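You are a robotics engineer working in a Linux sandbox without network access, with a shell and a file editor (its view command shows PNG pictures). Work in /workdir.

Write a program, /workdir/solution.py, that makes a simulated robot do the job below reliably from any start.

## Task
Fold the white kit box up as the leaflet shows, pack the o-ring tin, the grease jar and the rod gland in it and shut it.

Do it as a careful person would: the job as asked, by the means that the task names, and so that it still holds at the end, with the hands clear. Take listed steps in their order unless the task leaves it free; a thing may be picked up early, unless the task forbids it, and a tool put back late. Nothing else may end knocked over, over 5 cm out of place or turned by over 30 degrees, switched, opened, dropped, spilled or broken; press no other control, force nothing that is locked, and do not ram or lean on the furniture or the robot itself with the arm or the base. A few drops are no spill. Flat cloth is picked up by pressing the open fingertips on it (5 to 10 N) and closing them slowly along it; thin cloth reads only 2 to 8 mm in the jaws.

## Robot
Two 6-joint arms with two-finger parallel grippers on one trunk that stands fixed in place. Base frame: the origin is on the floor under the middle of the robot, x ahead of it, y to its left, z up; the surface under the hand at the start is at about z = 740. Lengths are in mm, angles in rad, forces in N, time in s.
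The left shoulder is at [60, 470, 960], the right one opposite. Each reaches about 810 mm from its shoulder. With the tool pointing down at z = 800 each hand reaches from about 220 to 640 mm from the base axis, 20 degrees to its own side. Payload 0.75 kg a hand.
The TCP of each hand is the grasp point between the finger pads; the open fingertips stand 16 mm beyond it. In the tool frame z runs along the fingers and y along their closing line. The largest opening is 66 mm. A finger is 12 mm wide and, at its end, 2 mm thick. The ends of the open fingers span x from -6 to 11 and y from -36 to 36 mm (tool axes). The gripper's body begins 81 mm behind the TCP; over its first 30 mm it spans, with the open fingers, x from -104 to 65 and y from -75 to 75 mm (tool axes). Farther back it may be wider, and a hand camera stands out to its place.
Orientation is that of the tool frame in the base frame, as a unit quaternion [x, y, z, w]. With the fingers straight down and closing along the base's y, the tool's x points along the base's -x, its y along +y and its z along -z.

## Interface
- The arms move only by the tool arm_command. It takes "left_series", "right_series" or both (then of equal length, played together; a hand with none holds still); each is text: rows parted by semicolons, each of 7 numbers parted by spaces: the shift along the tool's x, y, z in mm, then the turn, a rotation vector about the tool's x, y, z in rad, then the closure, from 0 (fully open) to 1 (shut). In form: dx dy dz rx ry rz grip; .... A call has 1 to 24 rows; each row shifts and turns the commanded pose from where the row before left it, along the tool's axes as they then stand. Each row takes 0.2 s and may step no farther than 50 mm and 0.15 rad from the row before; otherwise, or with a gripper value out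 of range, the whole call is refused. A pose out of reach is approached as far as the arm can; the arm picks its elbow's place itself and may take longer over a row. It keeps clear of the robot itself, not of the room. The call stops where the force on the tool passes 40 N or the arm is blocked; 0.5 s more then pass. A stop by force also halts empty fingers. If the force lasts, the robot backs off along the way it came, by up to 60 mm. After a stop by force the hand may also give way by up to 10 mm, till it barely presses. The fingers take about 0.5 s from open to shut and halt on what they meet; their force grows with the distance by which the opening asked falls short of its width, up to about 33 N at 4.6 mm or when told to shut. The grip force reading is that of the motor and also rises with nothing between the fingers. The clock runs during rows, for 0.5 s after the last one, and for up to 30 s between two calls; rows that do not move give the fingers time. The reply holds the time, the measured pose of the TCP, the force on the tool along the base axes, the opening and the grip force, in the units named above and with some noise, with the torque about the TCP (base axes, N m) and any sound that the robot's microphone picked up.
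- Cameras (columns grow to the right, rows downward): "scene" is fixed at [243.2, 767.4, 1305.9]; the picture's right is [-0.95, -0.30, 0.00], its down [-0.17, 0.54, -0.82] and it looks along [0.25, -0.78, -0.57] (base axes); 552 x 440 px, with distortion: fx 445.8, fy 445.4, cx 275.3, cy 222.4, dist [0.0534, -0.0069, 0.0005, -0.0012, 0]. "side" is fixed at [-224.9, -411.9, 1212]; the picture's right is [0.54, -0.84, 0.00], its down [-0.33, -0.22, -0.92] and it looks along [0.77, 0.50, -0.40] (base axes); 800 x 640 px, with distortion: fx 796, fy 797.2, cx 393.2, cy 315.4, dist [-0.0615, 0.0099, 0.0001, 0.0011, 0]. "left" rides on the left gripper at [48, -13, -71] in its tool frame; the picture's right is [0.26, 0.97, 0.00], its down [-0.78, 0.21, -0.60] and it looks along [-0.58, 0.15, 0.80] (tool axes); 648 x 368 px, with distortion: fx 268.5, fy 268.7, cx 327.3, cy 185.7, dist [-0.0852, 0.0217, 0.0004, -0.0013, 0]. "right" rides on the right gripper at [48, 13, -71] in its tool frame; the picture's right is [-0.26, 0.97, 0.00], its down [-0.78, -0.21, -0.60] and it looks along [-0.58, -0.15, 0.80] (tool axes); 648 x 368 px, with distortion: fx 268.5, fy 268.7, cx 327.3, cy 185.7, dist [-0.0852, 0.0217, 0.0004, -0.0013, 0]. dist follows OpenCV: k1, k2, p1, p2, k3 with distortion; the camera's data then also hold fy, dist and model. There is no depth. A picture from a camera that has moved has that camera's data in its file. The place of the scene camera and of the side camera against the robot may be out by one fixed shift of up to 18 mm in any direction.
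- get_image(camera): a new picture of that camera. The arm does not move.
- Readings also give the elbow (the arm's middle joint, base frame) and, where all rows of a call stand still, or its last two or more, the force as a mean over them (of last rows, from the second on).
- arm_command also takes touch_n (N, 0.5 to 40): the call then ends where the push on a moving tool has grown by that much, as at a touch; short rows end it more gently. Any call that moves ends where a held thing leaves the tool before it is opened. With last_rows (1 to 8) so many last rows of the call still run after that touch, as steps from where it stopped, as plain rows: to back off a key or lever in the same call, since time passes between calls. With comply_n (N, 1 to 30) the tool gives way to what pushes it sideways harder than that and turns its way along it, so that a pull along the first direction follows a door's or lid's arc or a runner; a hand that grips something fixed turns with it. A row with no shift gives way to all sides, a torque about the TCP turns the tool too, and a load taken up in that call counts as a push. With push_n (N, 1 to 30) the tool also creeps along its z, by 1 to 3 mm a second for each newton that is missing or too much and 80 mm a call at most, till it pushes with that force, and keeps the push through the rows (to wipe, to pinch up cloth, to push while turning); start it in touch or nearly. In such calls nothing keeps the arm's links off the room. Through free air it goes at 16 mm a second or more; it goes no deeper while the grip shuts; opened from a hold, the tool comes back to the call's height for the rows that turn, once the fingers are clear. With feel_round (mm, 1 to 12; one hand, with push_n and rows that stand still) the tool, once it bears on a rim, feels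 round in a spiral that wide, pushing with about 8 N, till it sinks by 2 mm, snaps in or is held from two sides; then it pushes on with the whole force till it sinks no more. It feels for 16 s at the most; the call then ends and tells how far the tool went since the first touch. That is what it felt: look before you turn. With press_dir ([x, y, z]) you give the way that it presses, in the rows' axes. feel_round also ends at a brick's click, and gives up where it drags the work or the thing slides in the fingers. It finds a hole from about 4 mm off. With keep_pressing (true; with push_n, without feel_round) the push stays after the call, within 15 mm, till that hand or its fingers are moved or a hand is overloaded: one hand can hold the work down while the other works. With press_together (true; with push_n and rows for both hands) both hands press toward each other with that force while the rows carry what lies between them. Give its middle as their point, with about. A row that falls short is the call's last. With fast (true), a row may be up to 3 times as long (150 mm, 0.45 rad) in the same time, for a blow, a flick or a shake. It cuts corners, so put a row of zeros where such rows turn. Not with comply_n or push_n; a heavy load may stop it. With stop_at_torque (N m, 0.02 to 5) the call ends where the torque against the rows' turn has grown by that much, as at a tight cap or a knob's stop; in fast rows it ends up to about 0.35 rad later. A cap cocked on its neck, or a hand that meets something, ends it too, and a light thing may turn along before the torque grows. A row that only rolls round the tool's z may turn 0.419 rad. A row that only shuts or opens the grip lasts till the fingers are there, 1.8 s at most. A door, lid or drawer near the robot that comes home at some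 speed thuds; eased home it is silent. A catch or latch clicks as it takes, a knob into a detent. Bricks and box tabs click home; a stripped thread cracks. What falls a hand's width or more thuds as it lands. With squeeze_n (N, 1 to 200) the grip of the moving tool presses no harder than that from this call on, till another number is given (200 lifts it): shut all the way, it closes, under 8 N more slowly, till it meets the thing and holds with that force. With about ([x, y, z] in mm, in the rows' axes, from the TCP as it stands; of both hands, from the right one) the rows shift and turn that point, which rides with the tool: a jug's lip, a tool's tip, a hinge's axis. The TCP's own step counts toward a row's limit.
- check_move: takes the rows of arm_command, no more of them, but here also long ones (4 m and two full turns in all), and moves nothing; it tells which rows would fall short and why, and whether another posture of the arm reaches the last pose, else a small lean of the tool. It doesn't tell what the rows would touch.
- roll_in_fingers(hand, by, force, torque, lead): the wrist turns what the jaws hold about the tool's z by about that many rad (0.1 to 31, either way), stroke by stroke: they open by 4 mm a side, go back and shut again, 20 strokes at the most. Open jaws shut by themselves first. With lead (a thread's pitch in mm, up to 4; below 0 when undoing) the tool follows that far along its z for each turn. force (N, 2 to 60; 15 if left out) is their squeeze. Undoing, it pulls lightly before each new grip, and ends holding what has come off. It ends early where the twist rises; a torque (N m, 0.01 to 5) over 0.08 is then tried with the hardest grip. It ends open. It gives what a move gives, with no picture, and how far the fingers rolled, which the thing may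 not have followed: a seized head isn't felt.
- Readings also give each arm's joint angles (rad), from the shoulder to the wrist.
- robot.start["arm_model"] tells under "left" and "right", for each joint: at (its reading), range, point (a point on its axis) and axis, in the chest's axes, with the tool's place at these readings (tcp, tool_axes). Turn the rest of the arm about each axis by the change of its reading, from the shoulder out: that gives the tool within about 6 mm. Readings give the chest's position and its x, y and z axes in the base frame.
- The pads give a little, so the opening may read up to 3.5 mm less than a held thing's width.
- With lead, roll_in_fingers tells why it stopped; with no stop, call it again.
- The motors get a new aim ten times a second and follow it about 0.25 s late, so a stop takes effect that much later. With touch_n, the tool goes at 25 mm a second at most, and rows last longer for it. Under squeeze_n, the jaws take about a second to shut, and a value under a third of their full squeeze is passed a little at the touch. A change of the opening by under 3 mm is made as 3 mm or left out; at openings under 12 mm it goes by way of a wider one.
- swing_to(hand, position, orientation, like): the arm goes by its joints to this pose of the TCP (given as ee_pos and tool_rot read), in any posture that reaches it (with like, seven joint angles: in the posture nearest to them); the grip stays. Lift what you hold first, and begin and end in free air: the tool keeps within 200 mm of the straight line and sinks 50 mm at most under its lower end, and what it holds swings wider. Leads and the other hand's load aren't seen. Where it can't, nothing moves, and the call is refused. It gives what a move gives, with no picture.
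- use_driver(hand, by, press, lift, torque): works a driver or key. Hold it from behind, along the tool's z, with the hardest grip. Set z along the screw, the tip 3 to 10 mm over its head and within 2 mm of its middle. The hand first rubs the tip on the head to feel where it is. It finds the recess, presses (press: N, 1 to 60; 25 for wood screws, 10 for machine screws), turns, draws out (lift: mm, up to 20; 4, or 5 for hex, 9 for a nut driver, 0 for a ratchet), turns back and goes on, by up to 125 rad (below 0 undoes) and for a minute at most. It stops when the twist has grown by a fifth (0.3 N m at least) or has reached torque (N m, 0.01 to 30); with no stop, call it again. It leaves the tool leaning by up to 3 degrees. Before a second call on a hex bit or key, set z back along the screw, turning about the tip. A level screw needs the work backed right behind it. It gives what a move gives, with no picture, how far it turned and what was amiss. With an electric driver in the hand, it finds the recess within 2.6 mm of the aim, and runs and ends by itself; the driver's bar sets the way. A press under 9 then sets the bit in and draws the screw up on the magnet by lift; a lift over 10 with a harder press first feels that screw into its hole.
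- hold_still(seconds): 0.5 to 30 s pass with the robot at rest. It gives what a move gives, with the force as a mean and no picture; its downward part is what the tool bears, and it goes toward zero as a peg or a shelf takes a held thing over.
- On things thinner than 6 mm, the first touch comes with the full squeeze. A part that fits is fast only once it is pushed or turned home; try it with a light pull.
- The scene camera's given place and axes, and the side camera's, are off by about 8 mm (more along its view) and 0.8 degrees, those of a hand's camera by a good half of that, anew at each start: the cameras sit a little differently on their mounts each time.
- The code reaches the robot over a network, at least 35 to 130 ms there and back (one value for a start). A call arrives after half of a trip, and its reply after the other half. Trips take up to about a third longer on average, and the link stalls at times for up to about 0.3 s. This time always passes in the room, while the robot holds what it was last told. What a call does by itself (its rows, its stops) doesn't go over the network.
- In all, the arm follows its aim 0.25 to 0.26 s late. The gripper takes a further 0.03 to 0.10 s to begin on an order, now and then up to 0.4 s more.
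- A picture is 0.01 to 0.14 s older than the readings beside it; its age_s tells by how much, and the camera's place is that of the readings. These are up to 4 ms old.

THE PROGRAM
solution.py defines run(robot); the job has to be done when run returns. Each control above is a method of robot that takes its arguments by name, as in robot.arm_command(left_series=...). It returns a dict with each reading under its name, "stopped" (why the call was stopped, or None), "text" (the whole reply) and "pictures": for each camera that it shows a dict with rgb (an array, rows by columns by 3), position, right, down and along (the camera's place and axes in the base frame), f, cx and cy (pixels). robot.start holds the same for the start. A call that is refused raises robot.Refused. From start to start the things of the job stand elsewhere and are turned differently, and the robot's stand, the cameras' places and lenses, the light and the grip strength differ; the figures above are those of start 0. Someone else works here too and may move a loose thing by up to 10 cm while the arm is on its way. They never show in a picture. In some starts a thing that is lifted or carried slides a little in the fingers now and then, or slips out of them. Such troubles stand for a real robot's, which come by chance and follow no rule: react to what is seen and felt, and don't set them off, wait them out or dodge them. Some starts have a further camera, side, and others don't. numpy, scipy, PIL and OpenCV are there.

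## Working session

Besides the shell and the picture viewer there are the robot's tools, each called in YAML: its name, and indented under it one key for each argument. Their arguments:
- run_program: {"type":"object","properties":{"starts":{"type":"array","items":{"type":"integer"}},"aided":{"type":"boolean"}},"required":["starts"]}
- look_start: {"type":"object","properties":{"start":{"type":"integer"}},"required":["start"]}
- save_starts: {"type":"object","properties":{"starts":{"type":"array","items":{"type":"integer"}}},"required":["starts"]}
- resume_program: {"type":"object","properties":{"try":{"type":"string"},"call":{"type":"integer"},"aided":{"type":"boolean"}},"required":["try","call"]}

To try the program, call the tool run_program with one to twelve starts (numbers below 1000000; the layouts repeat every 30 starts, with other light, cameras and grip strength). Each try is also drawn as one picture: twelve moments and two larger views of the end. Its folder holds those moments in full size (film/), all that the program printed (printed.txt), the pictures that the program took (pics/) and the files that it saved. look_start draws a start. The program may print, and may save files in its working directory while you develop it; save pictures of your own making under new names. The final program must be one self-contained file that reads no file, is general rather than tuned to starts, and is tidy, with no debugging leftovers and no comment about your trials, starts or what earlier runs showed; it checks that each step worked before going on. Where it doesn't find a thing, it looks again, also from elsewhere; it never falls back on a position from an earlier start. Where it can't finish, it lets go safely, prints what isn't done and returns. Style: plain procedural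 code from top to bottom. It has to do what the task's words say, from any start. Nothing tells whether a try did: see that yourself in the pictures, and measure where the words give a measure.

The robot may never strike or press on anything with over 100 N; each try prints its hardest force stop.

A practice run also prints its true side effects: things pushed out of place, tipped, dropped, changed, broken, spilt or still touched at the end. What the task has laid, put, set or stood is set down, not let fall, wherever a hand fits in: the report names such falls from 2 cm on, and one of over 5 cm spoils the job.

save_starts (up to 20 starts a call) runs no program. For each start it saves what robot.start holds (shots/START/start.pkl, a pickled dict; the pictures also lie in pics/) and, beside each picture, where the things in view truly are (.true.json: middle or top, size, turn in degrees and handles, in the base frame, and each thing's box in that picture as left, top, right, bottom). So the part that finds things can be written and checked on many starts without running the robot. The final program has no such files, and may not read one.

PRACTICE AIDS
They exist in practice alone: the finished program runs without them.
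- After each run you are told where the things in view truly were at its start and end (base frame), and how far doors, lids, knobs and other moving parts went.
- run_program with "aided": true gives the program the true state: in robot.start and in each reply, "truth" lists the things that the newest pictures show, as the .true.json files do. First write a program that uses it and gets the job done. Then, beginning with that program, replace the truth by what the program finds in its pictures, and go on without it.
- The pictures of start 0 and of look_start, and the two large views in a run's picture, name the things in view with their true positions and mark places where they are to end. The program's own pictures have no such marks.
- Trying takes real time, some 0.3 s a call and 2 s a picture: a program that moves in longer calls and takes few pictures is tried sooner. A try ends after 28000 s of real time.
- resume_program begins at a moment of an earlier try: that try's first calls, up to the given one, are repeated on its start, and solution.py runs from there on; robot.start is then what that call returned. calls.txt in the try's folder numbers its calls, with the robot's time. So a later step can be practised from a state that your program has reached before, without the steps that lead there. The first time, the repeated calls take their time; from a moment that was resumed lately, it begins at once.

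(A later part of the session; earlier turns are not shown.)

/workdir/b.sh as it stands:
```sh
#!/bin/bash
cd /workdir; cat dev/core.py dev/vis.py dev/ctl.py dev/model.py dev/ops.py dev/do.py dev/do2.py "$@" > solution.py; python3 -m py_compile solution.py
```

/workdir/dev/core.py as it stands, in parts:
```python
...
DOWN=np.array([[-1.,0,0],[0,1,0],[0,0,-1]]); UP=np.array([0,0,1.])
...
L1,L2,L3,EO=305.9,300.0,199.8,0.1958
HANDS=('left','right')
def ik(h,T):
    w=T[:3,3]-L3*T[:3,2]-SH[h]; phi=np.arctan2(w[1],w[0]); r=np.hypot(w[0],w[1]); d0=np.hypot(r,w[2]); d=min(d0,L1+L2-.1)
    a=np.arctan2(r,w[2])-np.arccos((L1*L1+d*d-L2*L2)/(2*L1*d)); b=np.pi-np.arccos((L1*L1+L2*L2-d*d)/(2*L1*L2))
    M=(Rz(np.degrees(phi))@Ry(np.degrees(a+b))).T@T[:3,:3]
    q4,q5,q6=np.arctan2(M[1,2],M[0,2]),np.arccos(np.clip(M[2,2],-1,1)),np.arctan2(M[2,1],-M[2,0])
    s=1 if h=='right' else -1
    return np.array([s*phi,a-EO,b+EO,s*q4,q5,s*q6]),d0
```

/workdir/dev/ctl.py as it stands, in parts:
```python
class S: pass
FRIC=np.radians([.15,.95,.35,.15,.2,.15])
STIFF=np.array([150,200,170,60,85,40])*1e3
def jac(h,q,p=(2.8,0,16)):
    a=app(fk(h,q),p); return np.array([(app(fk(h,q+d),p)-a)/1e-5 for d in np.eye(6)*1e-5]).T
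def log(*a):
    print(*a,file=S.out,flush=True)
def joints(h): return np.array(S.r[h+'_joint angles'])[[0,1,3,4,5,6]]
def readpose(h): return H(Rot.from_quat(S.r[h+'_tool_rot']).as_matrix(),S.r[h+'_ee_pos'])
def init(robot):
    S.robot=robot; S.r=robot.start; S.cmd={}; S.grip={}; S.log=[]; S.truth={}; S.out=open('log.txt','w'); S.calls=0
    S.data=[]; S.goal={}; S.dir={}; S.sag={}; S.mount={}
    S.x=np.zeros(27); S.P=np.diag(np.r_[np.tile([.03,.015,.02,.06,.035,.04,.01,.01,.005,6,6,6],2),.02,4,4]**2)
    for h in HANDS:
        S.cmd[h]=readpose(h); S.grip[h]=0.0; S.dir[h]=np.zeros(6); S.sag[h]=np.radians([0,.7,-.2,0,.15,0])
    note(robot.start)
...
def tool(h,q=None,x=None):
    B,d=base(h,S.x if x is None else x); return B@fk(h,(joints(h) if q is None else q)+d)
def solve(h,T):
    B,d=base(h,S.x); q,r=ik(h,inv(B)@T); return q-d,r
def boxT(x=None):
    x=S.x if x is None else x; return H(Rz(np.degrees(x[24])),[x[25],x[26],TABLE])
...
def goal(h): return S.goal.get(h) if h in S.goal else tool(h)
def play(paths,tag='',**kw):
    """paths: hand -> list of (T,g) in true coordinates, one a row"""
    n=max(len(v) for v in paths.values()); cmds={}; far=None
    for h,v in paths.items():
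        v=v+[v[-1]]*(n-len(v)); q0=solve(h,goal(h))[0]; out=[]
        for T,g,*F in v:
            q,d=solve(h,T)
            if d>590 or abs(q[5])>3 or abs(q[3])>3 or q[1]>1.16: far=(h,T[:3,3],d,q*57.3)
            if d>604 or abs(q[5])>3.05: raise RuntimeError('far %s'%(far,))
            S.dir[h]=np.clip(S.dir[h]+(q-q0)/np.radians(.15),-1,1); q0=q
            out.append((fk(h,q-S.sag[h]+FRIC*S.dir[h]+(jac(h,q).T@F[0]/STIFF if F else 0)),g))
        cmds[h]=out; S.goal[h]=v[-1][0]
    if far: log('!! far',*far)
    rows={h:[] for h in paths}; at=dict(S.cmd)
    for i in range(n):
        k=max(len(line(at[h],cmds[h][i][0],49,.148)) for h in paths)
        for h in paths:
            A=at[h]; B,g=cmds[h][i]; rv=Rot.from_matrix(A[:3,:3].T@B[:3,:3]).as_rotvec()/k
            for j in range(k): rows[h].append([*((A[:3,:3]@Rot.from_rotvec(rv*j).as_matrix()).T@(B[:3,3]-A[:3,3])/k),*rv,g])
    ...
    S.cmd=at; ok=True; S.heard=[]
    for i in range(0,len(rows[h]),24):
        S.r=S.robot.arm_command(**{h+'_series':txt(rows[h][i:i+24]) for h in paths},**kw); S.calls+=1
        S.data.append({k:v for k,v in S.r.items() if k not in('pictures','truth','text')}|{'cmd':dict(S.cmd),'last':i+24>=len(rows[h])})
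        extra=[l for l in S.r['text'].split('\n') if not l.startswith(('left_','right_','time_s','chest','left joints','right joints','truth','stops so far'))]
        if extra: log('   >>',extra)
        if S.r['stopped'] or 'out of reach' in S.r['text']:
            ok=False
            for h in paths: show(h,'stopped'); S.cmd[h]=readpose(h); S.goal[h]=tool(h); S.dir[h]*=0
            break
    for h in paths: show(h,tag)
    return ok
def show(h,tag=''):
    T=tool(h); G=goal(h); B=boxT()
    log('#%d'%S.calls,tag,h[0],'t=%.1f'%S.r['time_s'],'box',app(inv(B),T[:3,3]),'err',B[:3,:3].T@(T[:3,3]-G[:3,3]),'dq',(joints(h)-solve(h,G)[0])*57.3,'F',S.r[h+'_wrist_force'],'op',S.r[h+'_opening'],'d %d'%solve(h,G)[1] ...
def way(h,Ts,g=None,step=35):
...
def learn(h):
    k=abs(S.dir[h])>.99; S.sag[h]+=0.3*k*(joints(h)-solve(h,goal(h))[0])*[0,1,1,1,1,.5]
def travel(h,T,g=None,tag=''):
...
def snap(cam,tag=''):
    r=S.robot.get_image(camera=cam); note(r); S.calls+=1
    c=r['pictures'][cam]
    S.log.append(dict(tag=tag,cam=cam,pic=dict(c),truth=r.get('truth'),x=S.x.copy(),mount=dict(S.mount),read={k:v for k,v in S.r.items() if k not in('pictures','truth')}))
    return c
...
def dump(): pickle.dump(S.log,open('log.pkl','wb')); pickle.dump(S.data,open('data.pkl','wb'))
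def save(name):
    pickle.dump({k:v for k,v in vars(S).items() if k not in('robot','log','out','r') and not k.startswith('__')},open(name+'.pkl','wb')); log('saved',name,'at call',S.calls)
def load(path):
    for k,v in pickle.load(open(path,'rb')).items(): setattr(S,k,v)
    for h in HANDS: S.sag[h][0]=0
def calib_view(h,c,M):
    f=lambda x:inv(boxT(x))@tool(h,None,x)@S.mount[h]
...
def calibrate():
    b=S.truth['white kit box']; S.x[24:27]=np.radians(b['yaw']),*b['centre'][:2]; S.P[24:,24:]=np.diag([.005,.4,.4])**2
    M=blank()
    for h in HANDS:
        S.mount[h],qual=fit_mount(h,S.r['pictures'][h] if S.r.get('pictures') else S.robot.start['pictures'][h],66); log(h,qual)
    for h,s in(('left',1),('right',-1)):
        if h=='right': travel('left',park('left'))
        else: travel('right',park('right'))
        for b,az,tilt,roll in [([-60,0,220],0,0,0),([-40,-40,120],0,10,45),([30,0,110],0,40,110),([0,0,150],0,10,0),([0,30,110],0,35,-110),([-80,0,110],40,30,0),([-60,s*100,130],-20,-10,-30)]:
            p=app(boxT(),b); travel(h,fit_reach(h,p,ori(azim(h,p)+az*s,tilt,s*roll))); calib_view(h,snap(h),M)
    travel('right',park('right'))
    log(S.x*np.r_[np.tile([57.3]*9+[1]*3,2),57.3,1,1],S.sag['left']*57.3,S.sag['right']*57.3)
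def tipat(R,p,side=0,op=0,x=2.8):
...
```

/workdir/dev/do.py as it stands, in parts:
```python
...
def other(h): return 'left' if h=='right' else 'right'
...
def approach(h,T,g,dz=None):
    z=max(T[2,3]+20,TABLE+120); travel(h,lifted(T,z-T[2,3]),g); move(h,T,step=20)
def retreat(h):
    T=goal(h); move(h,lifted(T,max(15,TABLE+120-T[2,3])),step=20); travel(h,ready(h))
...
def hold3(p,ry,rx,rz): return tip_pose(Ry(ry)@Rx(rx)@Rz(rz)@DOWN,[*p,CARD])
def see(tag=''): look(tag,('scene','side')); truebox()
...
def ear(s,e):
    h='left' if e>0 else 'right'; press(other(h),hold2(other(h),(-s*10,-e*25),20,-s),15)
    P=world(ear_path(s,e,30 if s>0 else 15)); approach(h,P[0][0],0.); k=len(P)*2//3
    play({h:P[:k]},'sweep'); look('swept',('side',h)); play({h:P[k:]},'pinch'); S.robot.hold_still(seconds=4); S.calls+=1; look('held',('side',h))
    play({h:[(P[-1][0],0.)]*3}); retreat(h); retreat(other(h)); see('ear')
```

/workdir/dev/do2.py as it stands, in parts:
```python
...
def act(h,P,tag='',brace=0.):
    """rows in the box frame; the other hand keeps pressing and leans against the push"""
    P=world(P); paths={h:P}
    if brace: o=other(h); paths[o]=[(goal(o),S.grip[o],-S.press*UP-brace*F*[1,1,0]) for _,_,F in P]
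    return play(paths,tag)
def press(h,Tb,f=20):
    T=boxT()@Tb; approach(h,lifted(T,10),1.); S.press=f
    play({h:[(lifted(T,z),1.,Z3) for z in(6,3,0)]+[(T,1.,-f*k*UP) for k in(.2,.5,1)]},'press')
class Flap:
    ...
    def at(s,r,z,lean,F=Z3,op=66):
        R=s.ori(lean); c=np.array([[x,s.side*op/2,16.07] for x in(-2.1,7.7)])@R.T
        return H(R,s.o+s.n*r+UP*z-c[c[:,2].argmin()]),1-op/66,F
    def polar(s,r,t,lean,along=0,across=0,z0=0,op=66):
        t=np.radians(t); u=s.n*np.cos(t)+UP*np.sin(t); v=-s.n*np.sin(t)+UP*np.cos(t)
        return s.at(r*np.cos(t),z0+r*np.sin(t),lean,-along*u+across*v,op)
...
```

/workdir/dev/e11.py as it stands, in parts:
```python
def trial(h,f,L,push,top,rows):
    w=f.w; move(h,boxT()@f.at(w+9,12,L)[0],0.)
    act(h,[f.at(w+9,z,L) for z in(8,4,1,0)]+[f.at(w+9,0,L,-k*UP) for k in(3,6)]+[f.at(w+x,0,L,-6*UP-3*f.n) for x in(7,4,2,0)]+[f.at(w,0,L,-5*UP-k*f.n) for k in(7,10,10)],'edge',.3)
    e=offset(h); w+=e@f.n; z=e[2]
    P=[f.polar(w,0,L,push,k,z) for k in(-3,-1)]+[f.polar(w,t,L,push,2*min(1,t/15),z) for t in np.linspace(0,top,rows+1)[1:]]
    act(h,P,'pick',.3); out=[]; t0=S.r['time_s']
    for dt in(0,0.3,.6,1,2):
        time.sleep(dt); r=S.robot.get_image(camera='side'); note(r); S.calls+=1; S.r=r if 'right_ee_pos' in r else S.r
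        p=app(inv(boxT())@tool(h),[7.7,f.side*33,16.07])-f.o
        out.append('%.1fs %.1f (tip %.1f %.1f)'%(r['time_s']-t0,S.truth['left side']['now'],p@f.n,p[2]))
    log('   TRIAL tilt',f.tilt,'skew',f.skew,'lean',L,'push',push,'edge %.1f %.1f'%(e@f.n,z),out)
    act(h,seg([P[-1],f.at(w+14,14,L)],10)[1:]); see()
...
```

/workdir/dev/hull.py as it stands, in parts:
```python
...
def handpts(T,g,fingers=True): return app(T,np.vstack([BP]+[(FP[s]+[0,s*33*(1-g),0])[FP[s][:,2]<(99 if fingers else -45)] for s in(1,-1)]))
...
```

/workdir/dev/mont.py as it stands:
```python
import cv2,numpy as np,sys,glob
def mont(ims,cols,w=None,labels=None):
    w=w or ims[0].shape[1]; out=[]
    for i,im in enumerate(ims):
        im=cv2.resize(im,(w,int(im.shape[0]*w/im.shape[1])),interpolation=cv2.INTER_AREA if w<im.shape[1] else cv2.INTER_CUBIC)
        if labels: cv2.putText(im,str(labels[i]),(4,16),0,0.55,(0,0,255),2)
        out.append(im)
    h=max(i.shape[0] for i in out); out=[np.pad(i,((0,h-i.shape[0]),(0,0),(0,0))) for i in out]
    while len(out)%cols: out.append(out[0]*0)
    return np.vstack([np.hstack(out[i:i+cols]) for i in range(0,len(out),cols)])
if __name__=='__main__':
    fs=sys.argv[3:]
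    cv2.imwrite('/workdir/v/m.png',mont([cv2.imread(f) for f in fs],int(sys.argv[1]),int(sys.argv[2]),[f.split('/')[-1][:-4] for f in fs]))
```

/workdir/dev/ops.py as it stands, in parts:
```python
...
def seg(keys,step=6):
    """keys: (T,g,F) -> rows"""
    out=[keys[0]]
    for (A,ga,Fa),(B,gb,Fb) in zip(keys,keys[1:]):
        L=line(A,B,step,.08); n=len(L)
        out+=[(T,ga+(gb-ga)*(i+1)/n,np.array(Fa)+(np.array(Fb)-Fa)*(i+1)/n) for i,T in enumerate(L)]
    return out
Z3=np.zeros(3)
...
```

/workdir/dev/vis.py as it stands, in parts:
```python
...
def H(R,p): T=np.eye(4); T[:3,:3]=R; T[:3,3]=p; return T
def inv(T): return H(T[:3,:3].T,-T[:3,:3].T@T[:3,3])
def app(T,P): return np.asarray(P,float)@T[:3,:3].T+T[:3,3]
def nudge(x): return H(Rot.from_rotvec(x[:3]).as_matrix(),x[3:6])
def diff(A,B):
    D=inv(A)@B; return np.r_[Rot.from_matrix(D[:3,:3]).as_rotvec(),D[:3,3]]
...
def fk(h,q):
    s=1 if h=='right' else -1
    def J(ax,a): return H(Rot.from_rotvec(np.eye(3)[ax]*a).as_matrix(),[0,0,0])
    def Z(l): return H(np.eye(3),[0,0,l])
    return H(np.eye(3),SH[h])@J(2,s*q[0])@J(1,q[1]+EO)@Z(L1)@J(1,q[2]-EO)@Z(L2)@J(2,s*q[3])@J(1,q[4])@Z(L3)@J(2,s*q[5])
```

```bash
cd /workdir; cat > dev/fr4.py <<'E'
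for f in('core','vis','ctl'): exec(open(f'dev/{f}.py').read())
from scipy.optimize import least_squares
np.set_printoptions(precision=2)
def loads(q):
    a=q[1]+q[2]; g5=np.sin(a)*np.cos(q[4])+np.cos(a)*np.sin(q[4])*np.cos(q[3]); g3=np.sin(a)+.25*g5; g2=1.4*np.sin(q[1]+EO)+g3
    return np.array([0,g2,g3,0,g5,0])
for s in(26,3):
  d=pickle.load(open(f'runs/016_start{s}/fric.pkl','rb')); st=pickle.load(open(f'shots/{s}/start.pkl','rb'))
  for h in HANDS:
    E=[e for e in d if e[0]==h]; C0=H(Rot.from_quat(st[h+'_tool_rot']).as_matrix(),st[h+'_ee_pos'])
    def pred(x,e):
        q=e[1]; Ct=H(Rot.from_rotvec(np.radians(x[:3])).as_matrix()@DOWN,C0[:3,3]+x[3:6])@inv(C0)@fk(h,q); g=loads(q)
        return ik(h,Ct)[0]-q+np.radians(g*[0,x[6],x[7],0,x[8],0]-e[2]*(x[9:15]+abs(g)*[0,x[15],0,0,0,0]))
    f=lambda x:np.r_[np.concatenate([np.degrees(pred(x,e)-e[3]) for e in E]),x[:3]*3,x[3:6]*.02]
    r=least_squares(f,np.zeros(16)); R=r.fun[:-6].reshape(-1,6)
    P=np.array([jac(h,e[1])@np.radians(v) for e,v in zip(E,R)])
    print(s,h,st[h+'_tool_rot'],'E',r.x[:6],'sag',r.x[6:9],'fr',r.x[9:],'res',R.std(0),'tip',P.std(0))
E
python3 dev/fr4.py; python3 - <<'E'
for f in('core','vis','ctl'): exec(open(f'/workdir/dev/{f}.py').read())
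np.set_printoptions(precision=2)
d=pickle.load(open('/workdir/runs/014_start26/data.pkl','rb'))
for r in d[20:34]:
    h='right'; q=np.array(r[h+'_joint angles'])[[0,1,3,4,5,6]]; T=H(Rot.from_quat(r[h+'_tool_rot']).as_matrix(),r[h+'_ee_pos'])
    print(r[h+'_ee_pos'],q,np.degrees(ik(h,T)[0]-q),fk(h,q)[:3,3]-T[:3,3])
E
```

```text
26 left [0.001, 1.0, 0.006, -0.004] E [-0.16 -0.03 -0.1   0.45  0.06  8.02] sag [0.52 0.23 0.5 ] fr [ 0.13  0.47  0.49  0.23  0.19 -0.01  0.36] res [0.11 0.14 0.18 0.22 0.2  0.25] tip [0.46 0.58 0.65]
26 right [-0.001, 1.0, -0.003, -0.005] E [-0.04 -0.18  0.04  0.47  0.09  5.05] sag [0.63 0.18 0.51] fr [0.12 0.25 0.53 0.08 0.24 0.19 0.51] res [0.09 0.13 0.23 0.2  0.21 0.19] tip [0.58 0.84 0.49]
3 left [-0.001, 1.0, 0.008, -0.004] E [-0.06  0.   -0.02  0.26  0.33  8.29] sag [ 0.56  0.52 -0.19] fr [0.18 0.48 0.54 0.07 0.24 0.15 0.32] res [0.14 0.18 0.23 0.21 0.19 0.31] tip [0.72 0.67 0.76]
3 right [-0.001, 1.0, -0.004, -0.003] E [-0.   -0.13  0.07 -0.06  0.11  3.85] sag [0.56 0.1  0.66] fr [0.1  0.52 0.42 0.17 0.24 0.05 0.36] res [0.08 0.14 0.19 0.19 0.19 0.23] tip [0.71 0.78 0.73]
[378.4, -69.8, 768.9] [ 0.91  0.8   1.33 -0.02  1.01  0.01] [-0.04  0.04 -0.06 -0.06 -0.05 -0.  ] [-0.63 -0.01  0.07]
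[378.5, -70.1, 759.0] [ 0.9   0.81  1.33 -0.02  0.99  0.01] [ 0.01 -0.02  0.03  0.05 -0.08  0.  ] [ 0.1  -0.23  0.01]
[378.4, -70.1, 759.0] [ 0.91  0.81  1.33 -0.02  0.99  0.01] [-0.06  0.   -0.01  0.04 -0.01  0.  ] [-0.33  0.2   0.02]
[378.4, -70.1, 759.0] [ 0.91  0.81  1.33 -0.02  0.99  0.01] [-0.06  0.   -0.01  0.04 -0.01  0.  ] [-0.33  0.2   0.02]
[378.5, -70.1, 759.0] [ 0.91  0.81  1.33 -0.02  0.99  0.01] [-0.07  0.02 -0.03  0.04  0.   -0.01] [-0.43  0.2   0.02]
[366.5, -69.5, 759.2] [ 0.93  0.79  1.37 -0.03  0.97  0.01] [ 0.06  0.02  0.01 -0.    0.03  0.1 ] [ 0.56 -0.15  0.24]
[366.0, -69.5, 759.2] [ 0.93  0.79  1.38 -0.02  0.97  0.01] [ 0.07  0.06 -0.    0.01 -0.05 -0.01] [ 0.49 -0.36  0.5 ]
[365.9, -69.6, 759.4] [ 0.93  0.79  1.38 -0.02  0.97  0.01] [-0.05  0.01 -0.07 -0.05  0.06 -0.01] [-0.55  0.18 -0.2 ]
[362.0, -68.6, 854.7] [ 0.93  0.64  1.32 -0.02  1.2   0.01] [-0.04 -0.04 -0.03  0.05 -0.08 -0.03] [-0.47 -0.28 -0.52]
[340.8, -261.6, 942.4] [ 0.64 -0.07  2.06 -0.    0.96 -0.06] [-0.01 -0.01 -0.06  0.06 -0.06 -0.06] [-0.33 -0.42 -0.4 ]
[331.9, 45.0, 857.4] [1.05 0.58 1.54 0.25 0.43 0.54] [ 0.02  0.05  0.02  0.03 -0.01  0.03] [0.29 0.04 0.63]
[330.6, 45.5, 765.6] [1.05 0.77 1.56 0.47 0.24 0.32] [ 0.09  0.03  0.   -0.35  0.01  0.37] [ 0.72 -0.08  0.46]
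[332.3, 48.2, 759.3] [1.05 0.79 1.55 0.53 0.23 0.26] [ 0.03  0.    0.04 -0.64 -0.12  0.66] [-0.23  0.3   0.27]
[332.3, 48.2, 759.2] [1.05 0.79 1.55 0.53 0.23 0.26] [-0.01  0.03 -0.02 -0.44  0.02  0.46] [-0.23  0.3   0.37]
```

```bash
cd /workdir; python3 - <<'E'
s=open('dev/ctl.py').read()
s=s.replace("FRIC=np.radians([.15,.95,.35,.15,.2,.15])","""FRIC=np.radians([.13,.45,.5,.15,.22,.1]); FRIC_LOAD=np.radians([0,.38,0,0,0,0]); SAG=np.radians([0,.57,.22,0,.4,0])
def loads(q):
    a=q[1]+q[2]; g5=np.sin(a)*np.cos(q[4])+np.cos(a)*np.sin(q[4])*np.cos(q[3]); g3=np.sin(a)+.25*g5
    return np.array([0,1.4*np.sin(q[1]+EO)+g3,g3,0,g5,0])
def lead(h,q): g=loads(q); return (FRIC+FRIC_LOAD*abs(g))*S.dir[h]-SAG*g""")
s=s.replace("S.cmd[h]=readpose(h); S.grip[h]=0.0; S.dir[h]=np.zeros(6); S.sag[h]=np.radians([0,.7,-.2,0,.15,0])",
"S.grip[h]=0.0; S.dir[h]=np.zeros(6); S.cmd[h]=H(DOWN,felt_cmd(h)[:3,3]); S.trust[h]=2")
s=s.replace("S.goal={}; S.dir={}; S.sag={}; S.mount={}","S.goal={}; S.dir={}; S.trust={}; S.mount={}")
s=s.replace("def init(robot):","def slack(h): return inv(fk(h,joints(h)))@readpose(h)\ndef felt_cmd(h): q=joints(h); return fk(h,q+lead(h,q))@slack(h)\ndef init(robot):")
s=s.replace("return B@fk(h,(joints(h) if q is None else q)+d)","return B@fk(h,joints(h)+d)@slack(h) if q is None else B@fk(h,q+d)")
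s=s.replace("""            S.dir[h]=np.clip(S.dir[h]+(q-q0)/np.radians(.15),-1,1); q0=q
            out.append((fk(h,q-S.sag[h]+FRIC*S.dir[h]+(jac(h,q).T@F[0]/STIFF if F else 0)),g))""",
"""            S.dir[h]=np.clip(S.dir[h]+(q-q0)/np.radians(.1),-1,1)*(h not in still); q0=q
            out.append((fk(h,q+lead(h,q)+(jac(h,q).T@F[0]/STIFF if F else 0)),g))""")
s=s.replace("def play(paths,tag='',**kw):","def play(paths,tag='',still=(),**kw):")
s=s.replace("S.cmd[h]=readpose(h); S.goal[h]=tool(h); S.dir[h]*=0","S.cmd[h]=readpose(h); S.goal[h]=tool(h); S.dir[h]*=0; S.trust[h]=0")
s=s.replace("""    k=abs(S.dir[h])>.99; S.sag[h]+=0.3*k*(joints(h)-solve(h,goal(h))[0])*[0,1,1,1,1,.5]""",
"""    if abs(S.dir[h][:3]).min()<.99: return
    S.trust[h]=min(S.trust[h]+1,4); q=solve(h,goal(h))[0]; S.cmd[h]=S.cmd[h]@nudge(diff(S.cmd[h],felt_cmd(h))/S.trust[h])""")
s=s.replace("    for h in HANDS: S.sag[h][0]=0\n","    if 'sag' in vars(S):\n        del S.sag\n        for h in HANDS: S.cmd[h]=felt_cmd(h); S.trust[h]=1\n")
s=s.replace(",S.sag['left']*57.3,S.sag['right']*57.3)",")")
s=s.replace("'dq',(joints(h)-solve(h,G)[0])*57.3,","")
open('dev/ctl.py','w').write(s)
s=open('dev/do2.py').read()
s=s.replace("return play(paths,tag)","return play(paths,tag,still=(other(h),))")
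open('dev/do2.py','w').write(s)
s=open('dev/e11.py').read()
s=s.replace("r['time_s']-t0","dt")
open('dev/e11.py','w').write(s)
E
./b.sh dev/e11.py
```

```text
(no output)
```

resume_program:
  try: "013_start26"
  call: 99
  aided: true

```text
start 26: the program ran to its end; ended at 277 s after 62 calls; force stops 0; side effects: kit box is still touched; picture: runs/017_start26/film.png
truly, at the start (base frame, mm): white kit box middle [388.0, 42.0, 741.0], turned -6.0 degrees; o-ring tin middle [306.0, -241.0, 751.0], turned -98.0 degrees; white kit box inside top [388.0, 44.0, 743.0], turned -6.0 degrees; grease jar middle [536.0, -163.0, 752.0], turned 99.0 degrees; rod gland middle [406.0, -210.0, 751.0], turned -26.0 degrees; white kit box left side middle [265.0, 54.0, 741.0], turned to 0.0 degrees (shut 90.0, open 0.0); white kit box back wall middle [399.0, 155.0, 741.0], turned to -0.0 degrees (shut 90.0, open 0.0); white kit box front wall middle [377.0, -70.0, 741.0], turned to -0.0 degrees (shut 90.0, open 0.0); white kit box left back ear middle [276.0, 166.0, 741.0], turned to 0.0 degrees (shut 90.0, open 0.0); white kit box left front ear middle [255.0, -58.0, 741.0], turned to -0.0 degrees (shut 90.0, open 0.0); white kit box wall top middle [374.0, -100.0, 741.0], turned to -0.0 degrees (shut 90.0, open 0.0); white kit box right side middle [511.0, 30.0, 741.0], turned to 0.0 degrees (shut 90.0, open 0.0); white kit box inner wall middle [371.0, -129.0, 741.0], turned to -0.0 degrees (shut 90.0, open 0.0); white kit box right back ear middle [521.0, 142.0, 741.0], turned to 0.0 degrees (shut 90.0, open 0.0); white kit box right front ear middle [499.0, -82.0, 741.0], turned to -0.0 degrees (shut 90.0, open 0.0); white kit box lid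 middle [410.0, 263.0, 741.0], turned to 0.0 degrees (shut 90.0, open 0.0)
truly, at the end (base frame, mm): white kit box middle [429.0, 57.0, 741.0], turned -1.0 degrees; o-ring tin middle [306.0, -241.0, 751.0], turned -98.0 degrees; white kit box inside top [429.0, 59.0, 743.0], turned -1.0 degrees; grease jar middle [537.0, -163.0, 752.0], turned 98.0 degrees; rod gland middle [406.0, -210.0, 751.0], turned -26.0 degrees; white kit box left side middle [306.0, 59.0, 742.0], turned to 0.7 degrees (shut 90.0, open 0.0); white kit box right side middle [530.0, 55.0, 768.0], turned to 80.5 degrees (shut 90.0, open 0.0); white kit box back wall middle [431.0, 170.0, 741.0], turned to 0.1 degrees (shut 90.0, open 0.0); white kit box left front ear middle [304.0, -54.0, 742.0], turned to 0.0 degrees (shut 90.0, open 0.0); white kit box right back ear middle [532.0, 168.0, 768.0], turned to -0.4 degrees (shut 90.0, open 0.0); white kit box left back ear middle [308.0, 171.0, 742.0], turned to 0.1 degrees (shut 90.0, open 0.0); white kit box front wall middle [427.0, -56.0, 742.0], turned to 0.2 degrees (shut 90.0, open 0.0); white kit box right front ear middle [528.0, -57.0, 768.0], turned to -0.4 degrees (shut 90.0, open 0.0); white kit box wall top middle [427.0, -86.0, 742.0], turned to 0.4 degrees (shut 90.0, open 0.0); white kit box inner wall middle [426.0, -116.0, 742.0], turned to -0.1 degrees (shut 90.0, open 0.0); white kit box lid middle [432.0, 278.0, 742.0], turned to -0.1 degrees (shut 90.0, open 0.0)
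truly, parts that move: white kit box left side turns from 90 (shut) to 0 (open) degrees: 0 at the start, 0 to 10.1 on the way, 0.7 at the end; white kit box back wall turns from 90 (shut) to 0 (open) degrees: -0 at the start, -0 to 0.1 on the way, 0.1 at the end; white kit box front wall turns from 90 (shut) to 0 (open) degrees: -0 at the start, -0 to 0.3 on the way, 0.2 at the end; white kit box left back ear turns from 90 (shut) to 0 (open) degrees: 0 at the start, 0 to 0.1 on the way, 0.1 at the end; white kit box left front ear turns from 90 (shut) to 0 (open) degrees: -0 at the start, -0 to -0 on the way, 0 at the end; white kit box wall top turns from 90 (shut) to 0 (open) degrees: -0 at the start, -0 to 0.4 on the way, 0.4 at the end; white kit box right side turns from 90 (shut) to 0 (open) degrees: 0 at the start, 0 to 80.6 on the way, 80.5 at the end; white kit box inner wall turns from 90 (shut) to 0 (open) degrees: -0 at the start, -0.1 to -0 on the way, -0.1 at the end
```

```bash
cd /workdir; grep -vE '(edge|pick) l' runs/017_start26/log.txt | cut -c1-260
```

```text
   [] #101 [430.0, 51.0, 741.0] -1.0 0 {'right side': 80.6}
#102  l t=208.0 box [ 32.1  20.7 120.3] err [ 0.2 -0.8  0.3] F [-11.5, 10.4, 3.2] op 0.0 d 470
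#103  l t=209.6 box [32.5 19.7 27.4] err [ 0.7 -1.7  0.5] F [-11.6, 8.3, 6.2] op 0.0 d 466
#104 press l t=211.5 box [33.1 19.2 16.7] err [ 1.2 -2.3 -0.2] F [9.1, -5.2, 24.4] op 0.0 d 467
#105  r t=214.5 box [-125.6  -16.9  119.7] err [ 2.2 -0.8 -0.3] F [-8.9, -17.1, 1.9] op 66.0 d 499
#106  r t=216.3 box [-127.   -15.8   32.9] err [ 0.8  0.3 -0.2] F [2.8, 5.0, 4.9] op 66.0 d 492
#107  r t=217.1 box [-127.1  -16.1   32.2] err [ 0.6  0.  -0.9] F [1.8, 1.9, 4.9] op 66.0 d 492
#108 edge r t=220.5 box [-119.2  -16.9   21.1] err [-0.5 -0.8  0. ] F [-20.5, -18.7, 13.8] op 66.0 d 496
#109 pick r t=222.0 box [-118.6  -16.6   27. ] err [-0.7 -0.5 -6.1] F [-13.5, -4.7, -10.1] op 66.0 d 496
   TRIAL tilt 20 skew 4 lean 6 push 8 edge 0.6 -0.0 ['0.0s 6.8 (tip 53.0 6.2)', '0.3s 7.1 (tip 53.0 6.2)', '0.6s 7.7 (tip 53.0 6.2)', '1.0s 8.5 (tip 53.0 6.2)', '2.0s 9.8 (tip 53.0 6.2)']
#115  r t=227.8 box [-131.7  -15.5   34.7] err [ 1.5  0.6 -0.3] F [9.8, 18.2, -7.5] op 66.0 d 489
   [] #117 [429.0, 54.0, 741.0] -1.0 0 {'left side': 0.8, 'right side': 80.6}
#118  r t=229.2 box [-125.7  -19.    34.5] err [1.8 1.4 1.4] F [5.4, 10.6, -0.4] op 66.0 d 488
#119 edge r t=232.5 box [-117.6  -18.    21. ] err [ 0.9  2.4 -0.1] F [-13.2, -2.5, 10.4] op 66.0 d 493
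#120 pick r t=234.0 box [-97.1 -22.9  36.4] err [19.2 -2.4  3.7] F [-2.4, -2.7, -8.0] op 66.0 d 493
   TRIAL tilt 20 skew -4 lean 6 push 8 edge -0.9 -0.1 ['0.0s 0.8 (tip 31.1 14.6)', '0.3s 0.8 (tip 31.1 14.6)', '0.6s 0.8 (tip 31.1 14.6)', '1.0s 0.8 (tip 31.1 14.6)', '2.0s 0.8 (tip 31.1 14.6)']
#126  r t=239.9 box [-129.7  -20.    32.9] err [ 2.   0.4 -2.2] F [9.3, 18.7, -6.3] op 66.0 d 487
   [] #128 [428.0, 55.0, 741.0] 0.0 0 {'left side': 0.8, 'right side': 80.6}
#129  r t=241.7 box [-126.4  -21.2   30.3] err [ 0.9  0.9 -1.1] F [-9.1, -22.2, 3.3] op 66.0 d 548
#130 edge r t=245.0 box [-117.6  -22.3   19.1] err [ 0.7 -0.2 -0.3] F [-11.4, -2.7, 11.9] op 66.0 d 551
#131 pick r t=246.6 box [-117.   -22.4   25.8] err [-0.6 -0.3 -5.1] F [-9.1, 0.4, -9.1] op 66.0 d 552
   TRIAL tilt 0 skew 0 lean 6 push 8 edge -0.7 -0.3 ['0.0s 8.3 (tip 51.7 6.6)', '0.3s 8.6 (tip 51.7 6.6)', '0.6s 8.9 (tip 51.7 6.6)', '1.0s 9.3 (tip 51.7 6.6)', '2.0s 10.1 (tip 51.7 6.6)']
#137  r t=252.5 box [-129.9  -22.    32.1] err [ 1.7  0.1 -1.3] F [11.8, 25.3, -6.9] op 66.0 d 546
   [] #139 [428.0, 56.0, 741.0] -1.0 0 {'left side': 0.8, 'right side': 80.5}
#140  r t=254.3 box [-126.8  -15.6   32. ] err [ 0.9  0.5 -1. ] F [8.4, 19.0, -6.8] op 66.0 d 495
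#141 edge r t=257.6 box [-117.2  -16.3   21.1] err [ 1.5 -0.2  0. ] F [-20.8, -20.3, 11.7] op 66.0 d 499
#142 pick r t=259.1 box [-116.8  -16.1   27.1] err [-0.8 -0.  -5.6] F [-5.1, 2.7, -10.3] op 66.0 d 501
   TRIAL tilt 20 skew 4 lean 6 push 4 edge -1.5 -0.0 ['0.0s 7.4 (tip 51.1 6.1)', '0.3s 7.6 (tip 51.1 6.1)', '0.6s 7.8 (tip 51.1 6.1)', '1.0s 8.3 (tip 51.1 6.1)', '2.0s 9.1 (tip 51.1 6.1)']
#148  r t=264.9 box [-130.1  -15.2   33.4] err [ 1.1  0.9 -1.7] F [9.5, 19.0, -7.1] op 66.0 d 494
   [] #150 [429.0, 56.0, 741.0] -1.0 0 {'left side': 1.1, 'right side': 80.5}
#151  r t=266.5 box [-130.   -18.    35.6] err [ 1.2  0.3 -2.1] F [8.8, 18.3, -6.7] op 66.0 d 480
#152 edge r t=269.8 box [-121.6  -18.9   26. ] err [ 0.6 -0.7  0.3] F [-16.4, -14.4, 13.8] op 66.0 d 483
#153 pick r t=271.2 box [-120.4  -18.6   31.6] err [-0.2 -0.3 -6.2] F [-11.4, -4.0, -10.5] op 66.0 d 484
   TRIAL tilt 20 skew 0 lean 15 push 8 edge -0.6 0.3 ['0.0s 7.4 (tip 51.3 6.0)', '0.3s 7.7 (tip 51.3 6.0)', '0.6s 8.1 (tip 51.3 6.0)', '1.0s 8.8 (tip 51.3 6.0)', '2.0s 9.9 (tip 51.3 6.0)']
#159  r t=277.1 box [-133.8  -17.4   40. ] err [1.7 0.8 0.3] F [8.1, 18.2, -7.3] op 66.0 d 478
   [] #161 [429.0, 57.0, 741.0] -1.0 0 {'left side': 0.7, 'right side': 80.5}
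```

```bash
cd /workdir; cat > dev/do3.py <<'E'
def wait(t): S.r=S.robot.hold_still(seconds=t); S.calls+=1
def tipin(h,f):
    op=S.r[h+'_opening']; p=app(inv(boxT())@tool(h),[[x,f.side*op/2,16.07] for x in(-2.1,7.7)]); p=p[p[:,2].argmin()]-f.o
    return p@f.n,p[2]
def probe(h,f,name,tag):
    snap('side'); r,z=tipin(h,f); b=S.truth['white kit box']
    log('   *',tag,'tip r %.1f z %.1f R %.1f ang %.1f'%(r,z,np.hypot(r,z),np.degrees(np.arctan2(z,r))),'flap',S.truth[name]['now'],b['centre'],b['yaw'],b['tilt'])
def fold(h,f,name,end=138,force=5,op=30,push=7,lift=2.5):
    w=f.w; L=8; approach(h,boxT()@f.at(w+9,12,L)[0],0.)
    act(h,[f.at(w+9,z,L) for z in(8,4,1,0)]+[f.at(w+9,0,L,-k*UP) for k in(3,5)]+[f.at(w+x,0,L,-5*UP-3*f.n) for x in(7,4,2,0)]+[f.at(w,0,L,-4*UP-k*f.n) for k in(7,9,9)],'edge',.3)
    w,z=tipin(h,f); probe(h,f,name,'edge')
    act(h,[f.polar(w,0,L,push,k,z) for k in(-3,-1)]+[f.polar(w,t,L,push,lift*min(1,t/15),z) for t in(3,8,14,20)],'lift',.3); probe(h,f,name,'20')
    wait(3); probe(h,f,name,'dwell')
    act(h,[f.polar(w-(t-20)*.1,t,L+(t-20)*.15,push,lift,z) for t in(25,30,35,40,45)],'lift',.3); probe(h,f,name,'45')
    wait(2); probe(h,f,name,'dwell'); r=w*.72
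    k=[f.polar(w-2.5,45,12,push,lift,z),f.polar(r,62,12,2,lift+1,2.7,(op+66)/2)]+[f.polar(r,t,12+max(0,t-90)*.2,0,force*t/end,2.7,op) for t in np.linspace(90,end,4)]
    act(h,seg(k),'fold',.3); wait(5); probe(h,f,name,'held')
    act(h,seg([k[-1],f.at(0,w*.8,15,Z3,op),f.at(18,w*.8,10,Z3,op+10),f.at(18,w+25,5,Z3,op+10)],12),'leave',.3)
def crease(h,f,name,Th,**k):
    press(other(h),Th); fold(h,f,name,**k); retreat(h); retreat(other(h)); see('creased')
E
cat > dev/e13.py <<'E'
def run(robot):
    init(robot)
    try:
        load('/workdir/runs/013_start26/sides.pkl'); see()
        crease('right',Flap((-96.5,-20),(-1,0),(0,1),20,53),'left side',hold3((35,10),-10,-36,115)); save('sides')
        ear(-1,-1); save('near')
    finally: dump()
E
sed -i 's#dev/do2.py "$@"#dev/do2.py dev/do3.py "$@"#' b.sh; ./b.sh dev/e13.py
cat > lg.sh <<'E'
#!/bin/bash
d=$(ls -d /workdir/runs/*_start* | tail -1); echo $d; grep -v '^#[0-9]*  [lr] ' $d/log.txt | sed 's/ t=[0-9.]*//; s/  */ /g' | cut -c1-${1:-200}
E
```

```text
(no output)
```

resume_program:
  try: "013_start26"
  call: 99
  aided: true

```text
start 26: the program ran to its end; ended at 289 s after 46 calls; force stops 1, the hardest at 40 N; side effects: none; picture: runs/018_start26/film.png
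truly, at the start (base frame, mm): white kit box middle [388.0, 42.0, 741.0], turned -6.0 degrees; o-ring tin middle [306.0, -241.0, 751.0], turned -98.0 degrees; white kit box inside top [388.0, 44.0, 743.0], turned -6.0 degrees; grease jar middle [536.0, -163.0, 752.0], turned 99.0 degrees; rod gland middle [406.0, -210.0, 751.0], turned -26.0 degrees; white kit box left side middle [265.0, 54.0, 741.0], turned to 0.0 degrees (shut 90.0, open 0.0); white kit box back wall middle [399.0, 155.0, 741.0], turned to -0.0 degrees (shut 90.0, open 0.0); white kit box front wall middle [377.0, -70.0, 741.0], turned to -0.0 degrees (shut 90.0, open 0.0); white kit box left back ear middle [276.0, 166.0, 741.0], turned to 0.0 degrees (shut 90.0, open 0.0); white kit box left front ear middle [255.0, -58.0, 741.0], turned to -0.0 degrees (shut 90.0, open 0.0); white kit box wall top middle [374.0, -100.0, 741.0], turned to -0.0 degrees (shut 90.0, open 0.0); white kit box right side middle [511.0, 30.0, 741.0], turned to 0.0 degrees (shut 90.0, open 0.0); white kit box inner wall middle [371.0, -129.0, 741.0], turned to -0.0 degrees (shut 90.0, open 0.0); white kit box right back ear middle [521.0, 142.0, 741.0], turned to 0.0 degrees (shut 90.0, open 0.0); white kit box right front ear middle [499.0, -82.0, 741.0], turned to -0.0 degrees (shut 90.0, open 0.0); white kit box lid middle [410.0, 263.0, 741.0], turned to 0.0 degrees (shut 90.0, open 0.0)
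truly, at the end (base frame, mm): white kit box middle [423.0, 61.0, 741.0], turned -1.0 degrees; o-ring tin middle [306.0, -241.0, 751.0], turned -98.0 degrees; white kit box inside top [423.0, 63.0, 743.0], turned -1.0 degrees; grease jar middle [537.0, -163.0, 752.0], turned 98.0 degrees; rod gland middle [406.0, -210.0, 751.0], turned -26.0 degrees; white kit box left lid wing middle [313.0, 287.0, 742.0], turned to 0.3 degrees (shut 90.0, open 0.0); white kit box lid flap middle [427.0, 386.0, 741.0], turned to 0.0 degrees (shut 90.0, open 0.0); white kit box lid middle [426.0, 282.0, 742.0], turned to -0.0 degrees (shut 90.0, open 0.0); white kit box left back ear middle [303.0, 175.0, 750.0], turned to 0.1 degrees (shut 90.0, open 0.0); white kit box inner wall middle [421.0, -112.0, 742.0], turned to -0.1 degrees (shut 90.0, open 0.0); white kit box left front ear middle [300.0, -50.0, 750.0], turned to 0.0 degrees (shut 90.0, open 0.0); white kit box wall top middle [421.0, -82.0, 742.0], turned to 0.3 degrees (shut 90.0, open 0.0); white kit box back wall middle [424.0, 174.0, 742.0], turned to 0.0 degrees (shut 90.0, open 0.0); white kit box right lid wing middle [538.0, 284.0, 742.0], turned to 0.5 degrees (shut 90.0, open 0.0); white kit box front wall middle [422.0, -52.0, 742.0], turned to 0.1 degrees (shut 90.0, open 0.0); white kit box right back ear middle [525.0, 172.0, 768.0], turned to -0.4 degrees (shut 90.0, open 0.0)
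truly, parts that move: white kit box left side turns from 90 (shut) to 0 (open) degrees: 0 at the start, 0 to 42.7 on the way, 19.5 at the end; white kit box back wall turns from 90 (shut) to 0 (open) degrees: -0 at the start, -0 to 0.1 on the way, 0 at the end; white kit box front wall turns from 90 (shut) to 0 (open) degrees: -0 at the start, -0 to 0.3 on the way, 0.1 at the end; white kit box left back ear turns from 90 (shut) to 0 (open) degrees: 0 at the start, 0 to 0.1 on the way, 0.1 at the end; white kit box left front ear turns from 90 (shut) to 0 (open) degrees: -0 at the start, -0 to -0 on the way, 0 at the end; white kit box wall top turns from 90 (shut) to 0 (open) degrees: -0 at the start, -0 to 0.4 on the way, 0.3 at the end; white kit box right side turns from 90 (shut) to 0 (open) degrees: 0 at the start, 0 to 80.6 on the way, 80.4 at the end; white kit box inner wall turns from 90 (shut) to 0 (open) degrees: -0 at the start, -0.1 to -0 on the way, -0.1 at the end
```

```bash
cd /workdir; ./lg.sh
```

```text
/workdir/runs/018_start26
 [] #101 [430.0, 51.0, 741.0] -1.0 0 {'right side': 80.6}
#104 press l box [32.9 19.3 16.8] err [ 1. -2.2 -0.1] F [10.2, -7.1, 23.0] op 0.0 d 467
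#107 edge r box [-119.5 -16.4 21.9] err [-0. -0.3 -0.3] F [-21.9, -20.4, 11.5] op 66.0 d 492
#107 edge l box [31.8 20.6 16.8] err [-0. -0.9 -0.1] F [12.5, -8.7, 15.6] op 0.0 d 467
 * edge tip r 53.2 z -0.0 R 53.2 ang -0.0 flap 0.1 [429.0, 52.0, 741.0] -1.0 0
#109 lift r box [-117.9 -15.8 35.1] err [-1.5 0.3 -5.2] F [-12.6, -3.6, -11.4] op 66.0 d 494
#109 lift l box [31.9 21.1 16.8] err [ 0. -0.4 -0.1] F [15.7, -11.0, 16.3] op 0.0 d 467
 * 20 tip r 51.6 z 13.3 R 53.3 ang 14.4 flap 14.6 [429.0, 52.0, 741.0] -1.0 0
 * dwell tip r 50.9 z 15.6 R 53.2 ang 17.1 flap 17.0 [429.0, 53.0, 741.0] -1.0 0
#113 lift r box [-108.5 -14.8 58.3] err [-4.6 1.5 -1.6] F [-10.4, 0.0, -2.9] op 66.0 d 493
#113 lift l box [32.2 22.1 16.8] err [ 0.4 0.6 -0.1] F [11.0, -7.8, 16.1] op 0.0 d 467
 * 45 tip r 40.7 z 34.5 R 53.4 ang 40.3 flap 41.1 [429.0, 53.0, 741.0] -1.0 0
 * dwell tip r 39.5 z 36.0 R 53.4 ang 42.3 flap 42.7 [429.0, 54.0, 741.0] -1.0 0
 >> ['stopped in row 2 (left hand): the force on the tool passed its limit at 40 N (the readings are from after the stop); the commanded pose is now the measured one']
#117 stopped r box [-105.9 -14.6 63.1] err [-45.2 3.2 12.7] F [0.1, -0.3, 0.6] op 56.9 d 495
#117 stopped l box [32. 22.4 17.9] err [0.2 0.9 1. ] F [-3.3, 2.6, 1.5] op 0.0 d 467
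#117 fold r box [-105.9 -14.6 63.1] err [0. 0. 0.] F [0.1, -0.3, 0.6] op 56.9 d 494
#117 fold l box [32. 22.4 17.9] err [0. 0. 0.] F [-3.3, 2.6, 1.5] op 0.0 d 466
 * held tip r 33.8 z 39.4 R 52.0 ang 49.4 flap 19.5 [430.0, 54.0, 741.0] 0.0 0
#120 leave r box [-95.8 -13.6 104.8] err [0.5 3.4 7.3] F [-2.4, -2.0, -8.6] op 40.0 d 512
#120 leave l box [30.4 24.4 17.1] err [-1.6 2. -0.8] F [2.5, -3.8, 15.2] op 0.0 d 466
 [creased] #126 [426.0, 58.0, 742.0] -1.0 0 {'left side': 19.5, 'right side': 80.5}
saved sides at call 126
#129 press l box [11.7 31.1 18. ] err [-1.1 0.6 -0.6] F [11.7, -8.5, 25.6] op 0.0 d 489
#132 sweep r box [-102.3 -101.6 46.4] err [ 1.7 -0.8 0.9] F [-9.0, -14.5, 4.1] op 66.0 d 458
 [swept] #134 [426.0, 58.0, 741.0] -1.0 0 {'left side': 19.5, 'right side': 80.5}
#135 pinch r box [-86.2 -51.7 46.1] err [ 2.8 -1. 0.6] F [-11.4, -18.1, 3.0] op 33.3 d 508
 [held] #138 [426.0, 58.0, 741.0] -1.0 0 {'left side': 19.5, 'right side': 80.4}
 [ear] #145 [423.0, 61.0, 741.0] -1.0 0 {'left side': 19.5, 'right side': 80.4}
saved near at call 145
```

```bash
cd /workdir; python3 - <<'E'
for f in('core','vis','ctl','model','hull','ops'): exec(open(f'/workdir/dev/{f}.py').read())
np.set_printoptions(precision=2)
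d=pickle.load(open('/workdir/runs/018_start26/data.pkl','rb'))
for r in d:
    if 210<r['time_s']<240:
        T={h:H(Rot.from_quat(r[h+'_tool_rot']).as_matrix(),r[h+'_ee_pos']) for h in HANDS}
        print(r['time_s'],np.degrees(r['left_joint angles']).round(1),r['left_wrist_force'],r['left_torque'],r['cmd']['left'][:3,3],'gap',cKDTree(handpts(T['left'],1)).query(handpts(T['right'],1-r['right_opening']/66))[0].min().round())
E
ls runs/018_start26/pics/*.png | head -12;  python3 dev/mont.py 2 700 $(ls runs/018_start26/pics/*.png | sed -n '8p;9p')
```

```text
211.5 [36.4 45.3  0.  89.4 59.8 27.  99.1] [10.2, -7.1, 23.0] [-0.13, 0.05, -0.27] [447.74  89.51 720.15] gap 317.0
214.5 [36.4 45.2  0.  89.6 60.  26.8 99.3] [3.4, -4.2, 22.4] [-0.43, 0.06, 0.04] [447.74  89.51 720.15] gap 62.0
216.3 [36.4 45.2  0.  89.5 59.9 26.8 99.4] [4.1, -5.4, 22.3] [-0.39, -0.03, 0.12] [447.74  89.51 720.15] gap 48.0
219.6 [36.4 45.   0.  89.7 59.5 27.  99.6] [12.5, -8.7, 15.6] [-0.31, -0.31, 0.26] [442.87  87.86 726.36] gap 38.0
221.6 [36.3 45.   0.  89.8 59.4 27.  99.6] [15.7, -11.0, 16.3] [-0.24, -0.06, -0.15] [443.92  88.12 726.82] gap 42.0
227.3 [36.2 44.9  0.  90.  59.4 26.9 99.6] [11.0, -7.8, 16.1] [-0.23, -0.19, 0.14] [444.4   88.24 727.02] gap 38.0
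231.4 [36.2 44.8  0.  90.  59.  27.  99.8] [-3.3, 2.6, 1.5] [-0.14, 0.22, -0.16] [446.67  88.8  728.  ] gap 40.0
239.9 [36.2 44.5  0.  90.8 59.7 26.5 99.3] [2.5, -3.8, 15.2] [-0.2, -0.23, 0.3] [449.01  90.24 729.96] gap 42.0
runs/018_start26/pics/127_side.png
runs/018_start26/pics/128_scene.png
runs/018_start26/pics/129_side.png
runs/018_start26/pics/137_side.png
runs/018_start26/pics/139_side.png
runs/018_start26/pics/141_side.png
runs/018_start26/pics/144_side.png
runs/018_start26/pics/146_side.png
runs/018_start26/pics/149_side.png
runs/018_start26/pics/156_scene.png
runs/018_start26/pics/157_side.png
runs/018_start26/pics/165_side.png
```

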